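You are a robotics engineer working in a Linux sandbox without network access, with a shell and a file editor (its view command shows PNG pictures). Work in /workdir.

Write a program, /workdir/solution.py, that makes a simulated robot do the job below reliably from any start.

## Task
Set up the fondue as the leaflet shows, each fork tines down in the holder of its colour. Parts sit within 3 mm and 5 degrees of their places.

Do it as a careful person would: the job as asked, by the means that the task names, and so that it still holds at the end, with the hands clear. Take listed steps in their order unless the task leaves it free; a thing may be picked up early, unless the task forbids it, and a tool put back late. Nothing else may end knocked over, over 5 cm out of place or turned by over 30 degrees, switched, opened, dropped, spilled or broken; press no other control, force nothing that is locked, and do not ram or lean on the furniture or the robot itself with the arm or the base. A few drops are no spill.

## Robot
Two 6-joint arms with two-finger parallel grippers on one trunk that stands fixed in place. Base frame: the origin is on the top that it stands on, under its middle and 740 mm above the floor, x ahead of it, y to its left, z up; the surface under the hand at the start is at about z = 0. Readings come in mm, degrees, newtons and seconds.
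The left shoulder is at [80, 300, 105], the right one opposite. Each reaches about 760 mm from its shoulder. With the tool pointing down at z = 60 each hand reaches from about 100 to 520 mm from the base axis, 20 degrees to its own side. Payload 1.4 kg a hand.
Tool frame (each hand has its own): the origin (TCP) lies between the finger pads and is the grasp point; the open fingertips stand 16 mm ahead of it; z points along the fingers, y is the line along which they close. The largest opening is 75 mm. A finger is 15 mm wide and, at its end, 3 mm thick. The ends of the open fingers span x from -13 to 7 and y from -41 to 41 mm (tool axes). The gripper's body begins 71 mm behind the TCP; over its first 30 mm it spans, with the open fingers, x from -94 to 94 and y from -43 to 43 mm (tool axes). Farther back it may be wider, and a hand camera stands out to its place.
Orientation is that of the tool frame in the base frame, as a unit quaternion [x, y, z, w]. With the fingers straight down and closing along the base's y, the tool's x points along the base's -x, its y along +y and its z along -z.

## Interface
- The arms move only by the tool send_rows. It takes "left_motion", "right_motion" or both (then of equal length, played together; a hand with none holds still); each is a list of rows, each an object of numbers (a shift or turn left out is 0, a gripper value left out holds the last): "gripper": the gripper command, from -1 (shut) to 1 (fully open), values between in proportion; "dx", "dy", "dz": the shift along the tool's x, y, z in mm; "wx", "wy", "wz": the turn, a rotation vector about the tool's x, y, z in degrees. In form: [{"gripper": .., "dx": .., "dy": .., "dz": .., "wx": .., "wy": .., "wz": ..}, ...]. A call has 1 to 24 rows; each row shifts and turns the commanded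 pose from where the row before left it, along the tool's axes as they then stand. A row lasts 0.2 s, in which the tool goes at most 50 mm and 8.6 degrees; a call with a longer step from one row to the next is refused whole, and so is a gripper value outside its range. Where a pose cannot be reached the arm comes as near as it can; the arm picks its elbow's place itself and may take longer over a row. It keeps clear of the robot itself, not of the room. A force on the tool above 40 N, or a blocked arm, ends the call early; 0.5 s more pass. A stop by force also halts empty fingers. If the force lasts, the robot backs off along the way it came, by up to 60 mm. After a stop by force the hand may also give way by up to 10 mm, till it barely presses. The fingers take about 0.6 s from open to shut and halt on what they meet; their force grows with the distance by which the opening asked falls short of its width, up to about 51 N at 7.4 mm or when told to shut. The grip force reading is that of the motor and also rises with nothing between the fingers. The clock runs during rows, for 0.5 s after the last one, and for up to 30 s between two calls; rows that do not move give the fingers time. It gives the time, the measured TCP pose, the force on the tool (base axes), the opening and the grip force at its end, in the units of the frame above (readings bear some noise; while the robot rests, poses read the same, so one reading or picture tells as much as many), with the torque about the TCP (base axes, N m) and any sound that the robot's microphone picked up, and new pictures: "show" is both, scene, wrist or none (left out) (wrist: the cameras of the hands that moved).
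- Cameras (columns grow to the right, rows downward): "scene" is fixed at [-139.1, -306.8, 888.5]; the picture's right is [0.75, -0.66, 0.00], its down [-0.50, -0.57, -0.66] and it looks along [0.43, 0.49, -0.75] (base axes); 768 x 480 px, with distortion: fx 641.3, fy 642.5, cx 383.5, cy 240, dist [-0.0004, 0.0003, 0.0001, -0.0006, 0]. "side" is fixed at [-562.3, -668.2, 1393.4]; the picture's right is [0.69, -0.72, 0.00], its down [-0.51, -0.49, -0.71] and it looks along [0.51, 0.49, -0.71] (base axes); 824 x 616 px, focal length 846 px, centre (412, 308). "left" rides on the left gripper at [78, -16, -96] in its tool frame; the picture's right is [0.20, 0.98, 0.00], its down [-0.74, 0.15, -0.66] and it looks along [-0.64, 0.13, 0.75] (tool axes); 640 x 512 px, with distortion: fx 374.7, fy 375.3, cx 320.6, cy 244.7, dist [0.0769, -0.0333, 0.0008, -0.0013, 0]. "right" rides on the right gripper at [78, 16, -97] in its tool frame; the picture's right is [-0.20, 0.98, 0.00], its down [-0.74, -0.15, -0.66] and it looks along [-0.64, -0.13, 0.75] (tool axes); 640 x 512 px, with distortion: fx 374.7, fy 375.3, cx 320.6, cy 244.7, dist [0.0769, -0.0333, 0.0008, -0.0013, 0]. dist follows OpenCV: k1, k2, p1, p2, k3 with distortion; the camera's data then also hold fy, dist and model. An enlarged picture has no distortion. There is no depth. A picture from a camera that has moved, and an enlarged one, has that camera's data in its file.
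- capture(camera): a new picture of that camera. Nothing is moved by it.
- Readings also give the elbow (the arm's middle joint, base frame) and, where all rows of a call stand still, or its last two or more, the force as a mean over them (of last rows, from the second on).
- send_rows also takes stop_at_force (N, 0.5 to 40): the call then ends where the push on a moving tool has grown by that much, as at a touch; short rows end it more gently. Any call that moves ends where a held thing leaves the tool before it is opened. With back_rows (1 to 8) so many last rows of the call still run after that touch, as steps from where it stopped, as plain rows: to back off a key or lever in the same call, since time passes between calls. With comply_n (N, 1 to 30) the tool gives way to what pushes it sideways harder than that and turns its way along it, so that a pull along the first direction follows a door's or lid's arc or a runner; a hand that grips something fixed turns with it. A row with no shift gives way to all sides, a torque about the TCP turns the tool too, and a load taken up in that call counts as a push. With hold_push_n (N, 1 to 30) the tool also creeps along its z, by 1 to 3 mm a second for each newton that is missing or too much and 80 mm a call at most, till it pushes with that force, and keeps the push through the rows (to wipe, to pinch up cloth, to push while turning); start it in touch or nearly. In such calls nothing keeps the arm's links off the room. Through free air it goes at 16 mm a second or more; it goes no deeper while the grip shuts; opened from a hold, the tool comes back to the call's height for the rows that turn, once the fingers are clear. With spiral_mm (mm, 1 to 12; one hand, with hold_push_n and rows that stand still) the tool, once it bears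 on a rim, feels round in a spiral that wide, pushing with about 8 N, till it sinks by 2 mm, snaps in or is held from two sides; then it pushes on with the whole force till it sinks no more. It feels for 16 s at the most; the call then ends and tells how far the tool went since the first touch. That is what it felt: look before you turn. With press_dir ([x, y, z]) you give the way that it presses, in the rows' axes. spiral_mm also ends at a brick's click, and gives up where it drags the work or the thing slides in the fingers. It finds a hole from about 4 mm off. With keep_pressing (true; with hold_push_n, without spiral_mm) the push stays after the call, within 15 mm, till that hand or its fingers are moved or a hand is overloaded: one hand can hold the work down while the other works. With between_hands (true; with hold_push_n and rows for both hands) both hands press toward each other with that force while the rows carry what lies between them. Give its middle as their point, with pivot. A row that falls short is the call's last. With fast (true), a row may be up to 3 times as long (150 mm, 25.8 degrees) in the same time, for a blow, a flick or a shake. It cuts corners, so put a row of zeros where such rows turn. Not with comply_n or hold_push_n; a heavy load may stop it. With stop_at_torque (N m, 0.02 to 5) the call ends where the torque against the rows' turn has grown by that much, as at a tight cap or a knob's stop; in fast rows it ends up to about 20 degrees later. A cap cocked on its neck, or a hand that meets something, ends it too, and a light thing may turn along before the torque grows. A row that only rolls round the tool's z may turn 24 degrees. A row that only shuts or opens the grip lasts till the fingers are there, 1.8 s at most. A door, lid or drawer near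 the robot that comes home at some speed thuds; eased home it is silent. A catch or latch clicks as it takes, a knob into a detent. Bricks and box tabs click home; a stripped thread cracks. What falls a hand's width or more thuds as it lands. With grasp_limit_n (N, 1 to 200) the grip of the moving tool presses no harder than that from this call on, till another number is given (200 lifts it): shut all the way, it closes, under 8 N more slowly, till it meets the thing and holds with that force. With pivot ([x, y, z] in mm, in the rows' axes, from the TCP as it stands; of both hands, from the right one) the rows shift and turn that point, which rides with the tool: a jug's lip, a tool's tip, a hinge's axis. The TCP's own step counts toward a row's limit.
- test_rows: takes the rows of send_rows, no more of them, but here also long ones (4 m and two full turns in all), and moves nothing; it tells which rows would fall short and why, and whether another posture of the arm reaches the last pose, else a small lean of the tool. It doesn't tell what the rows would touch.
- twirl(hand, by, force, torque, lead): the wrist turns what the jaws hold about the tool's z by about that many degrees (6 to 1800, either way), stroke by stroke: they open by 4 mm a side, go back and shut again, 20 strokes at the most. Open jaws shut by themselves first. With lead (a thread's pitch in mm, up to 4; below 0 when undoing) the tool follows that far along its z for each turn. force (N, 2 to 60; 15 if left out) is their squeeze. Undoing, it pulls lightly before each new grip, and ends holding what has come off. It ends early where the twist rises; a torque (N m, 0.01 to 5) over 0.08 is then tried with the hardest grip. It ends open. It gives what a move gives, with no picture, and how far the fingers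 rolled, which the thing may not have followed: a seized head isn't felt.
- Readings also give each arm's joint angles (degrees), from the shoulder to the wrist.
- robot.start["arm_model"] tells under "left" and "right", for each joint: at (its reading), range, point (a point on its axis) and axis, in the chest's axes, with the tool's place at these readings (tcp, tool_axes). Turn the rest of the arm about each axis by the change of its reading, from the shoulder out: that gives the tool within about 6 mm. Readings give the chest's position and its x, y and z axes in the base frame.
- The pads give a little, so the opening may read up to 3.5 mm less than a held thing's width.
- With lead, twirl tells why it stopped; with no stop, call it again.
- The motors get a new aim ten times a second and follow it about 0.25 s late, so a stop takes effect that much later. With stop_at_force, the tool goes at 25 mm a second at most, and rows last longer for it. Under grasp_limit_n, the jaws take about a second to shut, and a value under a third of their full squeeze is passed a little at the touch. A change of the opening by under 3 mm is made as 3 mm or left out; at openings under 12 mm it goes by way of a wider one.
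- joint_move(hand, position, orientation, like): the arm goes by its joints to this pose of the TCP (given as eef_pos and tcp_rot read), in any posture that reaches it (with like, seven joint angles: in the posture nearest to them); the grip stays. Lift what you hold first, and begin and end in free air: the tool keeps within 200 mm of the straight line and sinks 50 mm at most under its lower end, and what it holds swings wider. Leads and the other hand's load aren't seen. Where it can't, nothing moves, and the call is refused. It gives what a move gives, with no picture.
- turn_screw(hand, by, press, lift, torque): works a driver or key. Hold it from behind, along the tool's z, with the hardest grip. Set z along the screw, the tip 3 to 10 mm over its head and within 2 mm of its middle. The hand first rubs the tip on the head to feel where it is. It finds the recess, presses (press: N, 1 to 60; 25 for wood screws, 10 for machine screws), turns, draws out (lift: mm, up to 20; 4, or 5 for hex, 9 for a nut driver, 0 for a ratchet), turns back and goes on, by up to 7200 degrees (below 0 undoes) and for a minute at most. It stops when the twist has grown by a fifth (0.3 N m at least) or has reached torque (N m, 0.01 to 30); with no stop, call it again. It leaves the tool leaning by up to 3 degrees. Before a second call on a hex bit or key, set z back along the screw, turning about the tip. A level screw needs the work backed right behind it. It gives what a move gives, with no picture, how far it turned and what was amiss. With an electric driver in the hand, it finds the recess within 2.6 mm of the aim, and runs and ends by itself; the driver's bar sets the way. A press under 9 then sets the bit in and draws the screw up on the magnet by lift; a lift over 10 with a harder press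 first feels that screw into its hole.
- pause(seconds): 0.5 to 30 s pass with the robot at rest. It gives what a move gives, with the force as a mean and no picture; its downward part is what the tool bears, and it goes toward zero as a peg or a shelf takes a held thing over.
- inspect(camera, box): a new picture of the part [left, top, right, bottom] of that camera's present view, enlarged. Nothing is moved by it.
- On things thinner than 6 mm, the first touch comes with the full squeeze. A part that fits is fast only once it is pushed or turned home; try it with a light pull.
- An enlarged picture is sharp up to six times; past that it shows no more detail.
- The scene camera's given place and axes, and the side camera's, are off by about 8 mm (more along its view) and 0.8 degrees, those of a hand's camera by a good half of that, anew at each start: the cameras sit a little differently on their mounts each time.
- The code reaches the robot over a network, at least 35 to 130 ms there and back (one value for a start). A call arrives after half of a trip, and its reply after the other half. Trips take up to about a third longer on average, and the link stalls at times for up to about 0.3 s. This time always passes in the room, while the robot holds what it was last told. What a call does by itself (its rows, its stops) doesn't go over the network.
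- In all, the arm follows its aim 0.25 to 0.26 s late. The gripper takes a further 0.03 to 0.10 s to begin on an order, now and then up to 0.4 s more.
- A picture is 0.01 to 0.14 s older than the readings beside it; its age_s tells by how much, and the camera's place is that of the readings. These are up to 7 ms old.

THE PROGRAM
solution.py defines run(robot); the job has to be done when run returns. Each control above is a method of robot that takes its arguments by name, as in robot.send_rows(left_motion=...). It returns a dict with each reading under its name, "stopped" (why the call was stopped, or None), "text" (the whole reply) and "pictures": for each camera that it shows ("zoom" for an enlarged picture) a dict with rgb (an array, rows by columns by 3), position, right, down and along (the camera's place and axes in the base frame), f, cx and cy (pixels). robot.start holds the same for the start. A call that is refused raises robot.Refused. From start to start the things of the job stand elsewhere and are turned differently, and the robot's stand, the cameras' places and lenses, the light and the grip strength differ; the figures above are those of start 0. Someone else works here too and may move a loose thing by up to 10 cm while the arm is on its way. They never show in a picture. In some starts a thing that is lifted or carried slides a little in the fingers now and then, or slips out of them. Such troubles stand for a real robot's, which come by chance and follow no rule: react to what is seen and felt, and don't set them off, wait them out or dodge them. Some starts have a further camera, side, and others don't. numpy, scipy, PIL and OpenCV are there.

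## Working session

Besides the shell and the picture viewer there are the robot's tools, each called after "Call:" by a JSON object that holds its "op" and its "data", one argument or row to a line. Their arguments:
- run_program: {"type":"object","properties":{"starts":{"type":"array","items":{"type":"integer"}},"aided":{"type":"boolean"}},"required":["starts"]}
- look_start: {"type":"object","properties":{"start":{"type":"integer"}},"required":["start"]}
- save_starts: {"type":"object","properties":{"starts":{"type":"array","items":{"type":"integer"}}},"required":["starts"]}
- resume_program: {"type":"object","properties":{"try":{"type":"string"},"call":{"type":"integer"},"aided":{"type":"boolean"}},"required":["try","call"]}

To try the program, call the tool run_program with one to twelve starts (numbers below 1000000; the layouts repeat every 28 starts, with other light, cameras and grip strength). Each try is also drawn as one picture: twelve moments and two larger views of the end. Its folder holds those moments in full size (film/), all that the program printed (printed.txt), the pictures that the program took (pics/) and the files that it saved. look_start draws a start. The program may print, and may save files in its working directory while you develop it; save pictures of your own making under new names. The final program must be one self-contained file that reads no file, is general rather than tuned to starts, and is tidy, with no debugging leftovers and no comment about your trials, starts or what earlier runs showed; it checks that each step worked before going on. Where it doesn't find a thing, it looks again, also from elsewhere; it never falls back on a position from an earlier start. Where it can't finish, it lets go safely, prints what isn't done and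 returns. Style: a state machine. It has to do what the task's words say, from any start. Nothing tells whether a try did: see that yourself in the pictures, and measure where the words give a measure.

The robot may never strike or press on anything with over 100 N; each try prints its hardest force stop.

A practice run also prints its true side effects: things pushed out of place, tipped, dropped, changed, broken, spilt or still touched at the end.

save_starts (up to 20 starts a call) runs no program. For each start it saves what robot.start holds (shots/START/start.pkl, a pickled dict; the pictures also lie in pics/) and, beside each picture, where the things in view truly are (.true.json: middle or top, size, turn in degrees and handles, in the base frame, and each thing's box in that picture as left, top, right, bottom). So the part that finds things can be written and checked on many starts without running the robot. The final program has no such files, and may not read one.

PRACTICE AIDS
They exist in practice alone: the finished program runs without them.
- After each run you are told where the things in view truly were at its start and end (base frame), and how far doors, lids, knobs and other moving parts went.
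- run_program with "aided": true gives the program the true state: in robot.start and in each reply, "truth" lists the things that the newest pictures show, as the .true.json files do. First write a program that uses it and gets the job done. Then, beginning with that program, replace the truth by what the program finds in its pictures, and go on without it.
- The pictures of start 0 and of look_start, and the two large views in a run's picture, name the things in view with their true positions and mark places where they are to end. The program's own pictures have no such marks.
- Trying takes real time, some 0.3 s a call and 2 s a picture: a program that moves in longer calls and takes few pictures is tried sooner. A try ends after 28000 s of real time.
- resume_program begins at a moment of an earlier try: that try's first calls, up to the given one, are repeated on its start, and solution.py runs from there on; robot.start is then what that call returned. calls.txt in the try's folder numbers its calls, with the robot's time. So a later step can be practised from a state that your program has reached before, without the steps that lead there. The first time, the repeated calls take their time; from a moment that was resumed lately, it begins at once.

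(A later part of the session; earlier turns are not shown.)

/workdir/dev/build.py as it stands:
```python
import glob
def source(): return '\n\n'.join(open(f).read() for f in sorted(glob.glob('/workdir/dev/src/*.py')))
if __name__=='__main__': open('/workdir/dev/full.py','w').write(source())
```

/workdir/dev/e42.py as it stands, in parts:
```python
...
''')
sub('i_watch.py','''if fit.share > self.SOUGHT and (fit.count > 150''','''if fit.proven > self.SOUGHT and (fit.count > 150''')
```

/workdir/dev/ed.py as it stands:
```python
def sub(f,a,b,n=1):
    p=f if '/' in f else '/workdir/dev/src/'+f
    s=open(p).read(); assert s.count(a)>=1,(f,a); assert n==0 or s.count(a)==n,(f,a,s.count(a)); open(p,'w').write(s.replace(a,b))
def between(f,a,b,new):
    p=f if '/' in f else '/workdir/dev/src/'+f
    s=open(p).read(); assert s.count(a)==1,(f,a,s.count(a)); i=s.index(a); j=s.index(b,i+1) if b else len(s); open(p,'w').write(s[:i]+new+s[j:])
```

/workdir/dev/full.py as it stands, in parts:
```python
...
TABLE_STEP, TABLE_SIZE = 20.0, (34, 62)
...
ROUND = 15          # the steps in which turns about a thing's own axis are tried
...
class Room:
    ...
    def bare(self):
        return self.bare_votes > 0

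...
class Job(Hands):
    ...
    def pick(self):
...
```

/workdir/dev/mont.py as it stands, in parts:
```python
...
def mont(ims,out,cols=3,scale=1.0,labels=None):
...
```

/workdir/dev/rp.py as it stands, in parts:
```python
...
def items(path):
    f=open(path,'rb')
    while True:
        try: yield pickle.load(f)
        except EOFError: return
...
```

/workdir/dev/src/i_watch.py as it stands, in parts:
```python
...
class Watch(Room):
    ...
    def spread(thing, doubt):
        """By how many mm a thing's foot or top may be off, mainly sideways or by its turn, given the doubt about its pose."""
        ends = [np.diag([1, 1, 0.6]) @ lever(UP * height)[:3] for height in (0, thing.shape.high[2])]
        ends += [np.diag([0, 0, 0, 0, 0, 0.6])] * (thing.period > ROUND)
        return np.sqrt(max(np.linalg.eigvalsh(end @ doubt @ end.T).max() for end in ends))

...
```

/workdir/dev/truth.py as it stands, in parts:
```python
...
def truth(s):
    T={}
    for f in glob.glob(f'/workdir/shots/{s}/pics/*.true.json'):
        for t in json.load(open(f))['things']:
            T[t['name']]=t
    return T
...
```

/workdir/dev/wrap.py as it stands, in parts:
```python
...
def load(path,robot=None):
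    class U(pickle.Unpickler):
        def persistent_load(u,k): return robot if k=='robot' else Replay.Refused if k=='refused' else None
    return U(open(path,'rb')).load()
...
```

```bash
cd /workdir/dev/src; cat k_job.py
```

```text
# ---------------------------------------------------------------- taking hold of things and putting them down

class Hands(Planner):
    TOUCH = 24                                          # N; more than the joints' friction shows
    CLOSING = np.array([1.5, 1.5, 1.5, 2, 2, 2])        # how far a thing moves as fingers shut or open on it
    TUMBLE = np.array([9, 9, 6, 6, 6, 6])               # how far it may end from below where it fell onto its seat
    SLIDING = np.array([1.2, 0.1, 1.2, 0.3, 2, 0.7])    # how far it may creep in them, in the tool's axes

    def doubt_grip(self, arm, sigmas):
        reach = lever(arm.held.T[:3, 3] - (0, 0, 10))
        self.belief.loosen(arm.held.slots, reach @ np.diag(sigmas ** 2.0) @ reach.T)

    @staticmethod
    def gripping(arm):
        return max(arm.grip.width - 7, 0.8) < arm.gap < arm.grip.width + 4

    def mislay(self, thing):
        """Notes that a thing may have fallen anywhere."""
        self.belief.hand_over(thing, None)
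        thing.placed, thing.missing, thing.fallen = False, True, True

    def lose(self, arm):
        """Notes that what an arm held has fallen, perhaps onto its seat."""
        thing, arm.held = arm.held, None
        arm.bear(None)
        if thing.offset and norm(thing.world[:2, 3] - self.seat(thing)[:2, 3]) < 35:
            self.belief.hand_over(thing, self.slate)
            thing.T = at(*thing.T[:2, 3], thing.place[2]) @ rz(bearing(thing.T[:3, 0]))
            self.belief.loosen(thing.slots, self.TUMBLE)
        else:
            self.mislay(thing)
            thing.T = at(*carry(thing.world, thing.shape.middle)[:2], 0) @ thing.on_table

    def check_held(self, arm, sliding=1.0, witness=None):
        """Looks how a thing sits in the hand."""
        thing = arm.held
        for sigmas in (sliding * self.SLIDING, 4 * self.CLOSING):
            if not self.gripping(arm):
                raise Setback(f"the {thing.name} has slipped from the hand")
            self.doubt_grip(arm, sigmas)
            seen = {witness and self.look(witness, thing)[thing], self.look(arm)[thing]}
            if False not in seen:
                return
        if True not in seen:
            raise Setback(f"the {thing.name} is not in the hand as it should be")

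    def grasp(self, arm, thing, grip):
        """Brings the open fingers round a thing and shuts them; gives False if it turns out to lie elsewhere."""
        def aim(distance):
            return thing.world @ withdrawn(grip, distance)

        arm.rest(3, grip.opening)
        planned, seen = aim(0), []
        self.go(arm, arm.angles(aim(grip.depth + HOVER)))
        for distance, within in ((grip.depth + 5, 1.5), (3, 1.2), (0, 0.9)):
            seen.append(self.look(arm)[thing])
            if distance and (False in seen or True not in seen):
                thing.missing = thing.parent is None
                raise Setback(f"the {thing.name} is not where it was")
            if apart(planned, aim(0), 30) > 15:
                return False
            arm.settle(aim(distance), np.array([0, 0, 12]), within, stop_at_force=self.TOUCH)
        arm.rest(4, 0)
        arm.grip = grip
        if not self.gripping(arm):
            arm.rest(3, grip.opening)
            self.belief.loosen(thing.slots, 3 * self.CLOSING)
            raise Setback(f"the fingers missed the {thing.name}")
        arm.held = thing
        self.belief.hand_over(thing, arm.tool)
        self.doubt_grip(arm, self.CLOSING)
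        return True

    def withdraw(self, arm, thing, grip, gap):
        """Opens the fingers to a gap and draws them off a thing."""
        arm.rest(4, gap)
        arm.held = None
        arm.rebase()
        arm.draw_off(thing.world[:3, :3] @ grip.out * (grip.depth + HOVER))

    def line_up(self, arm, goal, depth, sure):
        """Glides a held thing down to just over its seat, which keeps the joints' friction steady; gives the arm that watches."""
        thing, watchers = arm.held, [self.other(arm)] * (sure < np.inf)
        witness = self.study(thing, watchers, sure)
        for within in (1.3, 1.6, 1.9, 2.2, 2.6):
            for height in (15, 11, 7):
                arm.bring(up(depth + height) @ goal())
            self.check_held(arm, 0.25, witness)
            witness = self.study(thing, watchers, 1.6 * sure) or witness
            error = arm.bring(up(depth + 3) @ goal())
            if norm(error[:2]) < within + 2 * (not watchers) and norm(error[3:]) < within:
                break
            arm.slide(up(depth + HOVER) @ goal() @ inv(thing.T))
        else:
            raise Setback(f"the {thing.name} can't be lined up")
        return witness

    def lower(self, arm, goal, depth, resting):
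        """Lowers a held thing into its seat in short steps, as long as it follows; near the end it takes its resting pose."""
        thing, height, step = arm.held, depth + 3, 5
        while height > 0:
            height, step = max(height - step, 0), 9 if 18 < height < depth - 10 else 5
            error = arm.bring(up(height) @ goal() @ (resting if height < 20 else np.eye(4)), 0.4, stop_at_force=self.TOUCH)
            entered = height - error[2] < depth - 8
            if -error[2] > (13 if entered else 7) or norm(error[:2]) > 6:
                raise Setback(f"the {thing.name} does not go down")
        if error[2] > -3 or entered:
            arm.settle(goal() @ resting @ inv(thing.T), thing.T[:3, 3], 0.9, 3, stop_at_force=self.TOUCH)

    def release(self, arm, goal, parent):
        """Gives a thing's weight over to what it stands on and opens the fingers."""
        thing = arm.held
        grip, resting = self.present_grip(arm), up(np.clip(goal[2, 3] - thing.world[2, 3], -2, 0) - 1) @ arm.tool.world
        self.belief.hand_over(thing, parent)
        self.belief.loosen(thing.slots, self.CLOSING)
        arm.bear(None)
        arm.slide(resting, pace=4)
        self.withdraw(arm, thing, grip, min(grip.width + 12, FULL_GAP))

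    def put(self, arm, goal, depth=0, parent=None):
        """Brings what an arm holds into the pose that goal() gives, and leaves it there; gives the arm that watched."""
        thing, planned, allowance = arm.held, goal() @ inv(arm.held.T), np.zeros(3)
        resting, sure, near = (thing.resting, thing.sure, thing.near) if parent else (np.eye(4), np.inf, np.inf)

        def aim():
            if parent and parent.missing or apart(planned, goal() @ inv(thing.T), 30) > 22:
                raise Setback(f"the {thing.name} or its seat is not where it was")
            return at(*allowance) @ goal()

        self.go(arm, arm.angles(up(depth + HOVER) @ planned))
        self.check_held(arm)
        for attempt in itertools.count():
            witness = self.line_up(arm, aim, depth, sure)
            self.lower(arm, aim, depth, resting)
            self.check_held(arm, 0.5, witness)
            miss = change(thing.world @ up(depth), goal() @ resting @ up(depth))
            if miss[2] < -max(3.5, depth / 6) or parent and norm(miss[:2]) > 4:
                raise Setback(f"the {thing.name} is not in its seat")
            if norm(miss[:2]) < near + 0.25 * attempt:
                self.release(arm, goal(), parent)
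                return witness
            allowance[:2] += 0.5 * miss[:2]
            arm.slide(up(depth + HOVER) @ aim() @ inv(thing.T))

    def put_away(self, arm, passing_on):
        """Sets what an arm holds down on a free spot, or else where it came from; tells whether there was such a spot."""
        thing = arm.held
        if thing in self.forks:
            thing.face(-UP)
        spot = self.best_spot(arm, thing, self.present_grip(arm), passing_on)
        self.park(self.other(arm))
        self.put(arm, lambda: thing.origin if spot is None else spot, thing.depth * (spot is None))
        if self.look(arm)[thing] and thing in self.stack and spot is not None:
            self.belief.level(thing, None, 0)
        return spot is not None

    def misfit(self, thing):
        """How far a thing is from sitting in its place, as a share of what is allowed."""
        off = norm(np.array([self.seat(thing)[:3, 3], carry(self.slate.world, thing.place)]) - thing.world[:3, 3]).max()
        lean = angle_between(thing.world[:3, 2], self.slate.world[:3, 2])
        spin = abs(wrap(bearing((inv(self.slate.world) @ thing.world)[:3, 0]), thing.period)) if thing.period > ROUND else 0
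        return max(off / 3, lean / 5, spin / 5)

    def sight(self, thing, haste):
        """Makes sure of a thing's pose on the slate."""
        self.study(thing, self.arms, haste * thing.sure)
        if self.vagueness(thing) > 3:
            self.mislay(thing)
            raise Setback(f"the {thing.name} is not to be seen in its place")

    def verify(self, thing, allowed):
        """Checks how a thing sits; the more setbacks it has had, the more is allowed."""
        if self.misfit(thing) > allowed - 0.25:
            self.study(thing, self.arms, thing.sure)
        thing.placed = self.misfit(thing) < allowed + 0.1 * min(self.setbacks[thing], 3)
        if not thing.placed:
            raise Setback(f"the {thing.name} does not sit right")


# ---------------------------------------------------------------- the job, as a state machine

class Job(Hands):
    """Each state is a method that gives the next one."""

    MOST_SETBACKS = 10                          # with any one thing
    SHOVE = np.array([1, 1, 0, 0, 0, 1])        # how far the pot may be pushed as it is covered

    def __init__(self, robot):
        super().__init__(robot)
        self.troubles = Setback, Stopped, robot.Refused, np.linalg.LinAlgError
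        self.setbacks = collections.Counter()
        self.pot, *self.covers = self.stack[3:]
        self.due = self.thing = self.arm = self.spin = None
        self.awake = self.regrip = False

    def run(self):
        state = self.wake
        while state:
            try:
                state = state()
            except self.troubles as trouble:
                print(f"Setback in {state.__name__}: {trouble}")
                self.setbacks[self.thing] += 1
                state = self.recover if self.setbacks[self.thing] < self.MOST_SETBACKS else self.give_up

    def wake(self):
        for arm in self.arms:
            arm.swing([arm.aimed() - (0, 30, 0, 0, 0, 0)], 0.8)
        for arm in self.arms:
            self.park(arm)
            for turn_aside in (-25, 25, 0):
                if self.sight_fingers(arm):
                    break
                self.go(arm, arm.aimed() + (0, 0, 0, 0, turn_aside, 0))
        self.awake = True
        return self.survey

    def survey(self):
        self.look_for(self.things)
        return self.choose

    def choose(self):
        forks = sorted(self.forks, key=lambda fork: (not isinstance(fork.parent, Tool), self.setbacks[fork] // 3))
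        self.due = due = next((thing for thing in (*self.stack, *forks) if not thing.placed), None)
        if due is None:
            return self.review
        in_the_way = [thing for thing in self.stack[self.stack.index(due):] if thing.parent is self.slate] if due in self.stack else []
        self.arm = arm = next((arm for arm in self.arms if arm.held), None)
        self.thing = thing = arm.held if arm else [due, *in_the_way][-1]
        if not self.look_for([self.slate, thing]):
            raise Setback(f"the {thing.name if thing.missing else 'slate'} can't be found")
        if thing.offset is None:
            self.slate.missing = True
            raise Setback("the holders' colours are not clear")
        if arm is None:
            return self.check if thing.parent is self.slate and self.vagueness(thing) > 3 else self.pick
        self.spin = self.best_seating(arm, 2 * self.setbacks[thing]) if thing is due and not self.regrip else None
        if self.spin is not None:
            return self.place
        if arm.grip.kind == "offer" and self.best_taking(self.other(arm), thing)[0] < np.inf:
            return self.hand_over
        return self.set_down

    def pick(self):
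        thing = self.thing
        thing.origin, thing.placed, self.regrip, seated = thing.world, False, False, thing.parent is self.slate
        arm, grip = self.best_pick(thing, thing is self.due, 3 * self.setbacks[thing])
        self.park(self.other(arm))
        if self.grasp(arm, thing, grip):
            arm.bear(thing)
            arm.draw_off(UP * (HOVER + 15 + thing.depth * seated))
            self.check_held(arm)
        return self.choose

    def hand_over(self):
        giver, taker, fork = self.arm, self.other(self.arm), self.thing
        q, grip = self.best_meeting(giver, self.best_taking(taker, fork)[1])
        self.regrip = False
        self.park(taker)
        self.go(giver, q)
        self.check_held(giver)
        if self.grasp(taker, fork, grip):
            giver.bear(None)
            taker.bear(fork)
            self.withdraw(giver, fork, giver.grip, giver.grip.opening)
            self.check_held(taker, 1, giver)
            self.park(giver)
        return self.choose

    def set_down(self):
        self.thing.ferried += 1
        if not self.put_away(self.arm, True):
            raise Setback(f"no free spot for the {self.thing.name}")
        return self.choose

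    def place(self):
        arm, thing = self.arm, self.thing
        self.park(self.other(arm))
        witness = self.put(arm, lambda: self.target(thing) @ self.spin, thing.depth, self.slate)
        if thing in self.covers:
            self.belief.loosen(self.pot.slots, self.SHOVE)
        if witness:
            self.look(witness, thing)
        self.look(arm)
        return self.check

    def check(self):
        self.sight(self.thing, 1.3)
        if self.thing in self.covers:
            self.sight(self.pot, 1.6)
            self.verify(self.pot, self.pot.allowed + 0.15)
        self.verify(self.thing, self.thing.allowed)
        return self.choose

    def review(self):
        outer = [*self.stack[2:], *self.forks]
        for thing in outer:
            self.belief.loosen(thing.slots, self.CLOSING)
        for self.thing in reversed(outer):
            self.sight(self.thing, 2)
        for self.thing in outer:
            self.verify(self.thing, min(self.thing.allowed + 0.25, 1))
        return self.finish

    def recover(self):
        if not self.awake:
            return self.wake
        for arm in self.arms:
            arm.rest(2)
            if arm.held and arm.gap < max(arm.grip.width - 10, 0.8):
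                self.lose(arm)
            if arm.held:
                self.belief.hand_over(arm.held, arm.tool)
                arm.bear(arm.held)
                self.regrip = arm.grip.kind != "take" and self.setbacks[arm.held] % 4 == 3
            if self.room_to_move(arm, arm.aimed()[None])[0][0] < 10:
                rise = arm.held.depth + HOVER if arm.held else 40
                arm.swing([self.raised(arm, arm.aimed(), arm.tool.T[2, 3] + rise * share) for share in (0.3, 0.6, 1)], 0.3)
        return self.choose

    def finish(self):
        for arm in self.arms:
            self.park(arm)
        print("The fondue is set up.")

    def give_up(self):
        print("Not done:", ", ".join(thing.name for thing in (*self.stack, *self.forks) if not thing.placed))
        for arm in self.arms:
            with contextlib.suppress(*self.troubles):
                if arm.held:
                    self.put_away(arm, False)
            with contextlib.suppress(*self.troubles):
                if arm.held:
                    arm.slide(up(-carry(arm.held.world, arm.held.shape.surface)[:, 2].min()) @ arm.tool.world, stop_at_force=8)
            with contextlib.suppress(*self.troubles):
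                if arm.held:
                    self.belief.hand_over(arm.held, None)
                    self.withdraw(arm, arm.held, arm.grip, arm.grip.opening)
                self.park(arm)


def run(robot):
    Job(robot).run()
```

```bash
cd /workdir/dev; python - <<'E'
from ed import *
sub('i_watch.py','ends += [np.diag([0, 0, 0, 0, 0, 0.6])] * (thing.period > ROUND)','ends += [np.diag([0, 0, 0, 0, 0, 0.6])] * (min(thing.period, thing.support.period) > ROUND)')
E
python build.py; cat wrap.py; for s in 300 302 303 304 309 310; do echo == $s; cat ../runs/019_start$s/printed.txt | cut -c1-200 | uniq -c | head -12; done; ls ../runs/019_start302; head -5 ../runs/019_start302/calls.txt
```

```text
"""Runs the job with a log (log.txt), overlays (ov/) and a record of all replies (rec.pkl)."""
import sys,os,pickle,traceback,time,types
import numpy as np, cv2
import build
M=types.ModuleType('fullsnap'); sys.modules['fullsnap']=M; SRC=open(os.environ['SRC']).read() if os.environ.get('SRC') else build.source(); open('full_used.py','w').write(SRC) if os.getcwd().startswith('/workdir/runs') else None
exec(compile(SRC,'/workdir/dev/full.py','exec'),M.__dict__); globals().update({k:v for k,v in M.__dict__.items() if not k.startswith('__')})
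np.set_printoptions(precision=1,suppress=True,linewidth=200)
NAMES={'slate':'fondue slate','burner':'fondue burner','flame ring':'flame ring','stand':'pot stand','pot':'fondue pot','splash guard':'splash guard','lid':'fondue lid',**{c+' fork':c+' fondue fork' for c in COLOURS}}
class Log:
    f=None; n=0; t=0
    @classmethod
    def w(c,*a): c.f.write('%4d %5.0f '%(c.n,c.t)+' '.join(map(str,a))+'\n'); c.f.flush()
def pack(r):
    r=dict(r)
    r['pictures']={k:{**p,'rgb':cv2.imencode('.png',p['rgb'],[cv2.IMWRITE_PNG_COMPRESSION,1])[1]} for k,p in r.get('pictures',{}).items()}; return r
def unpack(r):
    r=dict(r); r['pictures']={k:{**p,'rgb':cv2.imdecode(p['rgb'],1)} for k,p in r['pictures'].items()}; return r
class Rec:
    def __init__(s,robot,record=True):
        s.r=robot; s.start=robot.start; s.Refused=robot.Refused; s.last=robot.start; s.truth={t['name']:t for t in robot.start.get('truth') or []}; s.fresh=set(); s.out=open('rec.pkl','wb') if record else None
        if record: pickle.dump(pack(robot.start),s.out)
    def send_rows(s,**o): return s.call('send_rows',o)
    def pause(s,**o): return s.call('pause',o)
    def capture(s,**o): return s.call('capture',o)
    def inspect(s,**o): return s.call('inspect',o)
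    def call(s,name,o):
        Log.n+=1
        try: r=getattr(s.r,name)(**o)
        except s.Refused as e:
            Log.w('REFUSED',e); s.out and pickle.dump(dict(refused=str(e)),s.out); raise
        if 'left_force' in r: s.last=r; Log.t=r['time_s']
        if s.out: pickle.dump({**pack(r),'call':o,'name':name},s.out); s.out.flush()
        for t in r.get('truth') or []:
            old=s.truth.get(t['name']); held=[a for a in s.job.arms if a.held and NAMES[a.held.name]==t['name']]
            if not held and old and (norm(np.subtract(t['centre'],old['centre']))>1.9 or abs(t['tilt']-old['tilt'])>1.5): Log.w('   moved',t['name'],old['centre'],'->',t['centre'],'tilt',t['tilt'],'yaw',t['yaw'])
        s.truth.update({t['name']:t for t in r.get('truth') or []}); s.fresh={t['name'] for t in r.get('truth') or []}
        if r.get('stopped'): n='left' if 'left_motion' in o else 'right'; Log.w('STOPPED',n,r['stopped'],r[n+'_force'])
        if r.get('sound'): Log.w('SOUND',r['sound'])
        return r
def draw(view,things,seen,g=.8):
    im=np.ascontiguousarray((255*(view.rgb/255.)**g).astype('uint8'))
    for t in things:
        for p in Trace(view,t,things,6).pixels: cv2.circle(im,(int(p[0]*16),int(p[1]*16)),10,(0,255,255) if t in seen else (255,0,255),-1,cv2.LINE_AA,4)
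    return im
fits=[]
_init=M.Fit.__init__
def init(s,view,thing,*a,**k): _init(s,view,thing,*a,**k); fits.append(s)
M.Fit.__init__=init
_app=M.Arm.approach
def approach(s,goal,point,*a,**k):
    e=_app(s,goal,point,*a,**k); Log.w('   app',s.name[0],'z %.0f'%carry(goal,point)[2],'err',e,'trim',s.trim,'F',np.array(s.robot.last[s.name+'_force'])); return e
M.Arm.approach=approach
class Ev:
    f=None; depth=0; job=None
def names(J): return {**{t.name:t for t in J.things},**{a.name:a for a in J.arms},**{a.name+'.tool':a.tool for a in J.arms}}
def spy(cls,name):
    old=getattr(cls,name)
    def new(s,*a,**k):
        top=Ev.depth==0 and Ev.f and Ev.job; n=Log.n
        if top and name!='look':
            N={id(v):k for k,v in names(Ev.job).items()}
            pickle.dump((name,n,N.get(id(s)),[] if name=='note' else [('@',N[id(x)]) if id(x) in N else x for x in a]),Ev.f)
        Ev.depth+=1
        try: return old(s,*a,**k)
        finally: Ev.depth-=1
    setattr(cls,name,new)
for c,n in((M.Arm,'note'),(M.Arm,'bear'),(M.Belief,'loosen'),(M.Belief,'hand_over'),(M.Belief,'level')): spy(c,n)
class Dev(M.Job):
    pictures=True
    def snap(s,name):
        if name in('choose','wake','recover'): return
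        os.makedirs('snap',exist_ok=True)
        class P(pickle.Pickler):
            def persistent_id(p,o): return 'robot' if o is s.robot else 'refused' if o is s.robot.Refused else 'none' if isinstance(o,M.View) else None
        with open('snap/%04d_%s.pkl'%(Log.n,name),'wb') as f: P(f).dump(s.__dict__ if False else s)
    def __init__(s,robot): s.robot=robot; robot.job=s; super().__init__(robot); Ev.job=s
    def view(s,arm,bl,focus=None):
        s.lastview=super().view(arm,bl,focus)
        if s.looking:
            Ev.f and (pickle.dump(('look',Log.n,arm.name,[('@',focus.name) if focus else None]),Ev.f),Ev.f.flush()); Ev.depth+=1
        return s.lastview
    looking=False
    def look(s,arm,focus=None):
        fits.clear(); before={t:t.missing for t in s.things}; s.looking=True; d=Ev.depth
        try: verdicts=super().look(arm,focus)
        finally: s.looking=False; Ev.depth=d
        v=s.lastview; items=[]; seen=[t for t in s.things if verdicts[t]]
        for t in s.things:
            f=[f for f in fits if f.thing is t and f.count>=8]
            if f and (t in(s.thing,s.slate) or t not in seen and f[-1].count>=20 or before[t]):
                items.append('%s%s %d/%.2f'%('' if t in seen else '!',t.name[:5],f[-1].count,f[-1].share)+(' %s'%f[-1].step if t is s.thing and not before[t] else '')+(' MISSING' if t.missing else ' found' if before[t] else ''))
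        t=s.thing; T=s.robot.truth
        if t and NAMES[t.name] in s.robot.fresh: items.append('err %s tilt %.1f/%s'%(carry(t.world,(0,0,78.5 if t in s.forks else t.shape.high[2]/2))-T[NAMES[t.name]]['centre'],angle_between(t.world[:3,2],UP),T[NAMES[t.name]]['tilt']))
        if 'fondue slate' in s.robot.fresh and s.slate in seen: items.append('serr %s'%(carry(s.slate.world,(0,0,34))-T['fondue slate']['centre']))
        if t and t.offset and t.known and norm(s.seat(t)[:3,3]-t.world[:3,3])<100: items.append('vg %.2f'%s.vagueness(t))
        Log.w('  look',arm.name[0],'gap %.1f'%arm.gap+(' z%.1f d%d e%d'%(v.f[0]/375,norm(v.world[:3,3]-focus.world[:3,3]),90-angle_between(v.world[:3,3]-focus.world[:3,3],UP)) if focus and v else ''),'; '.join(items))
        if s.pictures:
            os.makedirs('ov',exist_ok=True); cv2.imwrite('ov/%04d.jpg'%Log.n,draw(v,s.standing(),seen)[...,::-1],[cv2.IMWRITE_JPEG_QUALITY,88])
        return verdicts
    def grasp(s,arm,thing,grip):
        T=thing.world@grip.pose; Log.w(' grasp',arm.name,thing.name,grip.kind,'tilt %.0f'%angle_between(T[:3,2],-UP),'at',T[:3,3],'q',arm.angles(T)); r=super().grasp(arm,thing,grip); Log.w(' grasped',r,'gap',arm.gap); return r
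    def put(s,arm,goal,depth=0,parent=None):
        Log.w(' put',arm.name,arm.held.name,'at',goal()[:3,3],'q',arm.angles(goal()@inv(arm.held.T))); Log.goal=goal; return super().put(arm,goal,depth,parent)
    def withdraw(s,arm,thing,*a):
        if s.arm is arm and s.state!='hand_over': Log.w(' release: off goal',change(Log.goal(),thing.world),s.true_error(thing) if thing.parent else '')
        return super().withdraw(arm,thing,*a)
    def misfit(s,thing): r=super().misfit(thing); Log.w(' MISFIT',thing.name,'%.2f'%r,change(s.seat(thing),thing.world),'abs',(inv(s.slate.world)@thing.world)[:3,3]-thing.place,s.true_error(thing)); return r
    def best_outlook(s,arm,thing,eyes): r=super().best_outlook(arm,thing,eyes); Log.w('  outlook',arm.name[0],'%.2f'%r[0]); return r
    def true_error(s,thing):
        T=s.robot.truth; a,b=T.get(NAMES[thing.name]),T.get('fondue slate')
        if not(a and b and thing.offset): return ''
        return 'TRUE %s tilt %s'%(carry(inv(at(*b['centre'][:2],0)@rz(b['yaw'])),a['centre'])-thing.place-(0,0,78.5 if thing in s.forks else thing.shape.high[2]/2),a['tilt'])
for name in 'wake survey choose pick hand_over set_down place recover finish give_up review check'.split():
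    def make(name):
        def state(s):
            s.state=name; s.snap(name)
            if name!='choose': Log.w(name.upper(),s.thing.name if s.thing else '')
            try: return getattr(M.Job,name)(s)
            except s.troubles as e: Log.w('SETBACK',name,type(e).__name__,e); raise
        state.__name__=name; return state
    if hasattr(M.Job,name): setattr(Dev,name,make(name))
def run(robot,cls=Dev):
    Log.f=open('log.txt','w'); Log.n=0; Ev.f=open('events.pkl','wb'); Ev.job=None
    R=Rec(robot)
    try: cls(R).run()
    except Exception: Log.w(traceback.format_exc()); print('CRASH')
class Replay:
    class Refused(Exception): pass
    class End(BaseException): pass
    def __init__(s,d,until=10**9): s.f=open(d+'/rec.pkl','rb'); s.start=unpack(pickle.load(s.f)); s.n=0; s.until=until
    def send_rows(s,**o):
        s.n+=1
        if s.n>s.until: raise s.End
        try: r=pickle.load(s.f)
        except EOFError: raise s.End
        if 'refused' in r: raise s.Refused(r['refused'])
        assert r['call'].keys()==o.keys(),('diverged',s.n,r['call'].keys(),o.keys())
        return unpack(r)
    pause=capture=inspect=send_rows

def load(path,robot=None):
    class U(pickle.Unpickler):
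        def persistent_load(u,k): return robot if k=='robot' else Replay.Refused if k=='refused' else None
    return U(open(path,'rb')).load()
_respun=M.Watch.respun
def respun(s,view,thing,fit):
    T=thing.T; r=_respun(s,view,thing,fit)
    if r is not fit: Log.w('  RESPUN',thing.name,'%.0f'%(bearing((inv(T)@thing.T)[:3,0])+r.step[5]),'keyed %.1f %.1f'%(fit.keyed,r.keyed))
    return r
M.Watch.respun=respun
== 300
      2 Setback in check: the flame ring is not to be seen in its place
      1 Setback in pick: stopped in row 7 (left hand): the held thing left the tool; the commanded pose is now the measured one
      4 Setback in check: the flame ring is not to be seen in its place
      1 Setback in check: the right arm does not follow
      2 Setback in check: the flame ring is not to be seen in its place
      1 Not done: flame ring, stand, pot, splash guard, lid, blue fork, yellow fork, green fork, white fork
== 302
      2 Setback in place: the right arm does not follow
      8 Setback in check: the flame ring is not to be seen in its place
      1 Not done: flame ring, stand, pot, splash guard, lid, blue fork, yellow fork, green fork, white fork
== 303
      9 Setback in check: the flame ring is not to be seen in its place
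      1 Setback in place: the right arm does not follow
      1 Not done: flame ring, stand, pot, splash guard, lid, blue fork, yellow fork, green fork, white fork
== 304
      5 Setback in check: the flame ring is not to be seen in its place
      1 Setback in place: the right arm does not follow
      4 Setback in check: the flame ring is not to be seen in its place
      1 Not done: flame ring, stand, pot, splash guard, lid, blue fork, yellow fork, green fork, white fork
== 309
      1 Setback in check: the flame ring is not to be seen in its place
      1 Setback in check: stopped in row 6 (right hand): the arm was blocked (upper arm on something outside); the commanded pose is now the measured one
      4 Setback in check: the flame ring is not to be seen in its place
      1 Setback in place: the flame ring does not go down
      1 Setback in place: stopped in row 9 (right hand): the arm was blocked (upper arm on something outside); the commanded pose is now the measured one
      2 Setback in check: the flame ring is not to be seen in its place
      1 Not done: flame ring, stand, pot, splash guard, lid, blue fork, yellow fork, green fork, white fork
== 310
      8 Setback in check: the flame ring is not to be seen in its place
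      1 Setback in place: the right arm does not follow
      1 Setback in check: the flame ring is not to be seen in its place
      1 Not done: flame ring, stand, pot, splash guard, lid, blue fork, yellow fork, green fork, white fork
calls.txt
film
film.png
pics
printed.txt
solution.py
1 2.2 s send_rows
2 4.2 s send_rows
3 5.7 s send_rows
4 6.9 s send_rows
5 8.0 s pause
```

```bash
cd /workdir/runs/019_start302; ls pics | grep json | wc -l; ls pics | grep json | head -70 | tr '\n' ' '; cat pics/$(ls pics | grep json | sed -n 20p); echo; awk '{d=$2-p; p=$2; printf "%s:%.1f%s ", $1, d, substr($4,1,1)}' calls.txt | cut -c1-3000
```

```text
228
000_left.json 000_right.json 000_scene.json 000_side.json 007_left.json 011_left.json 014_left.json 019_right.json 022_right.json 026_right.json 031_left.json 035_left.json 043_right.json 051_left.json 058_left.json 065_left.json 072_left.json 082_left.json 086_left.json 091_left.json 100_left.json 106_left.json 113_left.json 118_left.json 125_left.json 134_left.json 139_left.json 142_zoom.json 146_zoom.json 149_zoom.json 155_left.json 164_left.json 168_zoom.json 171_zoom.json 176_zoom.json 181_zoom.json 182_left.json 187_zoom.json 190_zoom.json 194_zoom.json 201_zoom.json 202_left.json 206_zoom.json 215_left.json 218_zoom.json 221_zoom.json 225_zoom.json 230_zoom.json 231_left.json 234_zoom.json 238_zoom.json 241_zoom.json 250_zoom.json 251_left.json 257_zoom.json 258_left.json 261_zoom.json 267_zoom.json 270_zoom.json 277_left.json 281_left.json 286_left.json 291_left.json 299_left.json 303_left.json 307_zoom.json 310_zoom.json 314_zoom.json 320_zoom.json 321_left.json {"position": [179.2, 207.0, 114.3], "right": [0.0304, 0.9992, -0.0238], "down": [0.4549, 0.0073, 0.8906], "along": [0.8901, -0.0379, -0.4543], "f": 374.7, "cx": 320.6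, "cy": 244.7, "fy": 375.3, "dist": [0.0769, -0.0333, 0.0008, -0.0013, 0], "model": "radial", "age_s": 0.031}
1:2.2s 2:2.0s 3:1.5s 4:1.2s 5:1.1p 6:0.1c 7:1.7s 8:1.1p 9:0.2c 10:1.4s 11:1.2p 12:0.1c 13:1.6s 14:1.3s 15:1.1p 16:0.1c 17:1.5s 18:1.3p 19:0.1c 20:1.5s 21:1.1p 22:0.1c 23:5.6s 24:0.8s 25:1.1p 26:0.1c 27:5.7s 28:1.1p 29:0.1c 30:7.9s 31:0.9s 32:5.4s 33:2.3s 34:1.1p 35:0.1c 36:6.9s 37:2.2s 38:5.5s 39:1.8s 40:1.1p 41:0.1c 42:4.1s 43:5.7s 44:2.8s 45:1.1p 46:0.1c 47:1.7s 48:0.9s 49:0.8s 50:0.8s 51:1.1p 52:0.1c 53:1.9s 54:0.8s 55:0.8s 56:0.9s 57:1.1p 58:0.1c 59:1.1s 60:0.8s 61:0.8s 62:0.9s 63:1.6s 64:2.2s 65:1.1p 66:0.1c 67:4.4s 68:1.1p 69:0.1c 70:1.4s 71:0.8s 72:0.8s 73:1.2p 74:0.1c 75:1.1s 76:0.8s 77:0.9s 78:0.8s 79:0.8s 80:0.8s 81:1.2p 82:0.1c 83:1.1s 84:1.6s 85:2.3s 86:1.1p 87:0.1c 88:2.4s 89:5.8s 90:0.8s 91:1.1p 92:0.2c 93:1.5s 94:0.8s 95:0.8s 96:1.1p 97:0.1c 98:1.2s 99:0.8s 100:1.1s 101:0.8s 102:1.1p 103:0.1c 104:1.0s 105:0.8s 106:0.8s 107:0.9s 108:1.6s 109:2.2s 110:1.1p 111:0.2c 112:6.1s 113:2.2s 114:1.1p 115:0.1c 116:6.2s 117:1.1p 118:0.2i 119:5.3s 120:1.1p 121:0.1i 122:5.0s 123:1.1p 124:0.1i 125:1.4s 126:0.9s 127:0.8s 128:1.2p 129:0.1c 130:5.7s 131:1.1s 132:0.8s 133:1.0s 134:3.9s 135:0.9s 136:1.1p 137:0.1c 138:6.3s 139:1.1p 140:0.1i 141:3.6s 142:1.1p 143:0.2i 144:7.5s 145:2.5s 146:1.1p 147:0.1i 148:1.1s 149:0.8s 150:0.9s 151:1.1p 152:0.1i 153:0.4c 154:7.3s 155:1.0s 156:1.1p 157:0.1i 158:6.7s 159:1.1p 160:0.2i 161:4.0s 162:1.2p 163:0.1i 164:1.0s 165:1.5s 166:1.0s 167:0.9s 168:0.9s 169:1.0p 170:0.2i 171:0.3c 172:6.7s 173:1.2p 174:0.1i 175:4.9s 176:1.0s 177:0.8s 178:1.0s 179:4.1s 180:0.9s 181:1.1p 182:0.1c 183:5.4s 184:1.2p 185:0.1i 186:5.9s 187:1.2p 188:0.1i 189:5.2s 190:1.2p 191:0.1i 192:1.2s 193:0.8s 194:1.0s 195:1.1p 196:0.1i 197:0.4c 198:5.2s 199:1.1p 200:0.1i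 201:6.8s 202:1.1p 203:0.1i 204:3.6s 205:1.1p 206:0.2i 207:0.9s 208:0.9s 209:0.9s 210:0.8s 211:0.9s 212:0.8s 213:0.8s 214:1.1p 215:0.1i 216:0.3c 217:1.1s 218:1.6s 219:1.7s 220:1.1p 221:0.1i 222:0.3c 223:4.7s 224:1.1p 225:0.1i 226:9.7s 227:1.2s 228:1.6s 229:1.1p 230:0.1i 231:7.9s 232:1.1p 233:0.1i 234:1.3s 235:1.0s 236:5.6s 237:4.3s 238:1.1p 239:0.1c 240:2.6s 241:3.5s 242:1.1p 243:0.1c 244:1.5s 245:0.8s 246:0.9s 247:1.1p 248:0.1c 249:1.3s 250:0.8s 251:1.1p 252:0.1c 253:1.0s 254:0.9s 255:0.8s 256:0.8s 257:1.8s 258:2.1s 259:1.1p 260:0.1c 261:5.8s 262:5.4s 263:1.1p 264:0.1c 265:6.0s 266:1.1p 267:0.1i 268:3.9s 269:1.1p 270:0.1i 271:7.6s 272:0.8s 273:1.1p 274:0.1i 275:1.4s 276:0.8s 277:0.9s 278:1.1p 279:0.1i 280:0.3c 281:5.7s 282:1.2p 283:0.1i 284:5.8s 285:1.1p 286:0.1i 287:7.9s 288:3.6s 289:1.1p 290:0.1i 291:1.1s 292:0.9s 293:0.8s 294:0.8s 295:0.8s 296:1.2p 297:0.1i 298:0.3c 299:1.1s 300:1.7s 301:1.8s 302:1.1p 303:0.1i 304:0.4c 305:4.3s 306:1.8s 307:1.2p 308:0.1i 309:7.9s 310:1.1p 311:0.1i 312:7.4s 313:1.1p 314:0.2i 315:1.3s 316:1.0s 317:6.1s 318:2.1s 319:1.7s 320:1.1p 321:0.1c 322:6.8s 323:3.4s 324:1.1p 325:0.2c 326:7.2s 327:5.2s 328:1.1p 329:0.1c 330:2.8s 331:5.5s 332:1.1p 333:0.1c 334:1.6s 335:0.8s 336:0.9s 337:1.1p 338:0.1c 339:1.3s 340:0.8s 341:0.8s 342:1.2p 343:0.1c 344:1.1s 345:1.8s 346
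```

View /workdir/runs/019_start302/film.png

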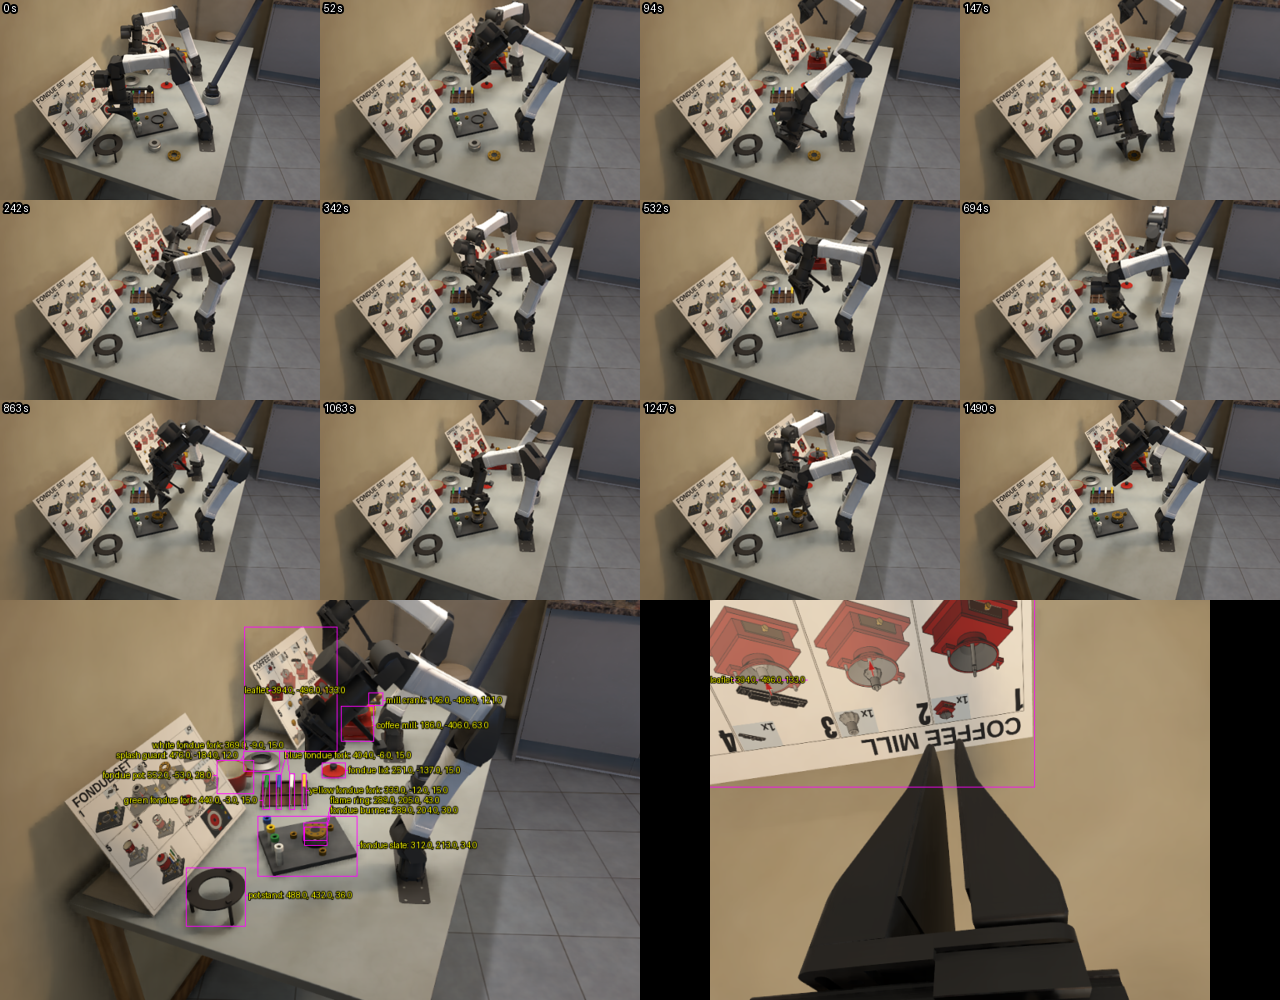

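```bash
cd /workdir/dev; cat truth.py mont.py; sed -n 1,117p src/b_shapes.py | grep -n "LINKS\|TABLE\|MAST" ; grep -n "^TABLE" src/*.py; python - <<'E'
from truth import *
import numpy as np
for s in range(28):
    T=truth(s)
    out=[]
    for n,t in T.items():
        if 'mill' in n:
            c=np.array(t['centre']); out.append('%s c%s sz%s dR %.0f dL %.0f'%(n[:10],c.round().astype(int),np.round(t['size']).astype(int),np.hypot(c[0]-60,c[1]+300),np.hypot(c[0]-60,c[1]-300)))
    print(s,' | '.join(out))
E
```

```text
import json,glob,pickle
def truth(s):
    T={}
    for f in glob.glob(f'/workdir/shots/{s}/pics/*.true.json'):
        for t in json.load(open(f))['things']:
            T[t['name']]=t
    return T
def start(s): return pickle.load(open(f'/workdir/shots/{s}/start.pkl','rb'))
import sys,glob,numpy as np,cv2
def mont(ims,out,cols=3,scale=1.0,labels=None):
    ims=[cv2.resize(i,None,fx=scale,fy=scale,interpolation=cv2.INTER_AREA) if scale!=1 else i.copy() for i in ims]
    h=max(i.shape[0] for i in ims);w=max(i.shape[1] for i in ims)
    rows=(len(ims)+cols-1)//cols
    M=np.zeros((rows*h,cols*w,3),np.uint8)
    for k,i in enumerate(ims):
        i=np.ascontiguousarray(i)
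        if labels: cv2.putText(i,str(labels[k]),(3,14),0,.5,(255,255,0),1)
        M[k//cols*h:k//cols*h+i.shape[0],k%cols*w:k%cols*w+i.shape[1]]=i
    cv2.imwrite('/workdir/view/'+out+'.png',M[...,::-1])
def last(): return sorted(glob.glob('/workdir/runs/*'))[-1]
115:LINKS = [Shape([(0, 0, 0, 50, -105, 45)]), Shape([(0, 0, 0, 45, -35, 300)]), Shape([(-50, 0, 0, 48, -35, 70), (-60, 0, 0, 38, 70, 280)]),
117:MAST = Shape([(0, 0, 0, 50, 0, 80), (0, 0, 0, 30, 80, 900)])
src/e_find.py:9:TABLE_STEP, TABLE_SIZE = 20.0, (34, 62)
src/e_find.py:10:TABLE = np.column_stack(grid(*map(np.arange, TABLE_SIZE), [0])) * TABLE_STEP + (40, -440, 0)
0 coffee mil c[ 236 -406   63] sz[134 130 125] dR 205 dL 728
1 mill crank c[ 196 -206  121] sz[97 25 40] dR 165 dL 524 | coffee mil c[ 236 -206   63] sz[134 130 125] dR 200 dL 536
2 coffee mil c[ 236 -406   63] sz[134 130 125] dR 205 dL 728
3 coffee mil c[ 236 -406   63] sz[134 130 125] dR 205 dL 728
4 coffee mil c[ 236 -406   63] sz[134 130 125] dR 205 dL 728
5 
6 coffee mil c[ 236 -406   63] sz[134 130 125] dR 205 dL 728
7 
8 
9 coffee mil c[ 236 -406   63] sz[134 130 125] dR 205 dL 728
10 coffee mil c[ 286 -156   63] sz[134 130 125] dR 268 dL 509 | mill crank c[ 246 -156  121] sz[97 25 40] dR 235 dL 492
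11 
12 coffee mil c[ 236 -406   63] sz[134 130 125] dR 205 dL 728
13 
14 
15 coffee mil c[ 236 -406   63] sz[134 130 125] dR 205 dL 728
16 coffee mil c[ 236 -406   63] sz[134 130 125] dR 205 dL 728
17 coffee mil c[ 236 -406   63] sz[134 130 125] dR 205 dL 728
18 coffee mil c[ 236 -406   63] sz[134 130 125] dR 205 dL 728
19 
20 
21 coffee mil c[ 236 -406   63] sz[134 130 125] dR 205 dL 728
22 
23 
24 coffee mil c[ 236 -406   63] sz[134 130 125] dR 205 dL 728
25 coffee mil c[ 236 -406   63] sz[134 130 125] dR 205 dL 728
26 coffee mil c[ 236 -406   63] sz[134 130 125] dR 205 dL 728
27 coffee mil c[ 236 -406   63] sz[134 130 125] dR 205 dL 728
```

```bash
cd /workdir/dev; cat > m1.py <<'E'
import sys,glob
from wrap import *
from mont import mont
ims=[];labs=[]
for d in sys.argv[1:]:
    d=sorted(glob.glob('/workdir/runs/*_start'+d))[-1]
    sn=sorted(glob.glob(d+'/snap/*pick.pkl'))
    for p in (sn[0],sn[-1]):
        J=load(p)
        im=np.zeros((*TABLE_SIZE,3),np.uint8); im[J.bare.reshape(TABLE_SIZE)]=(0,200,0); im[J.under.reshape(TABLE_SIZE)]=(0,0,255); im[(J.openness>0)&(im.sum(2)==0)]=(90,90,90)
        for y in (300,-300): im[1,int((y+440)/20)]=(255,0,0)
        ims.append(cv2.resize(im[::-1,::-1],None,fx=5,fy=5,interpolation=0)); labs.append(d[-9:])
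mont(ims,'a',4,1,labs)
E
python m1.py 78 80 107 109 113 114 122 101 ; grep -n "upper\|def skin" -A12 src/b_shapes.py | sed -n 1,30p; sed -n 112,117p src/b_shapes.py
```

```text
PALM = Shape(hulls=[box((-94, -43, -100), (7, 43, -66)), box((-94, -55, -66), (-70, 55, -48))])
LINKS = [Shape([(0, 0, 0, 50, -105, 45)]), Shape([(0, 0, 0, 45, -35, 300)]), Shape([(-50, 0, 0, 48, -35, 70), (-60, 0, 0, 38, 70, 280)]),
         Shape([(0, 0, 0, 48, -35, 105)]), Shape([(0, 0, 0, 40, -30, 70)])]
MAST = Shape([(0, 0, 0, 50, 0, 80), (0, 0, 0, 30, 80, 900)])
```

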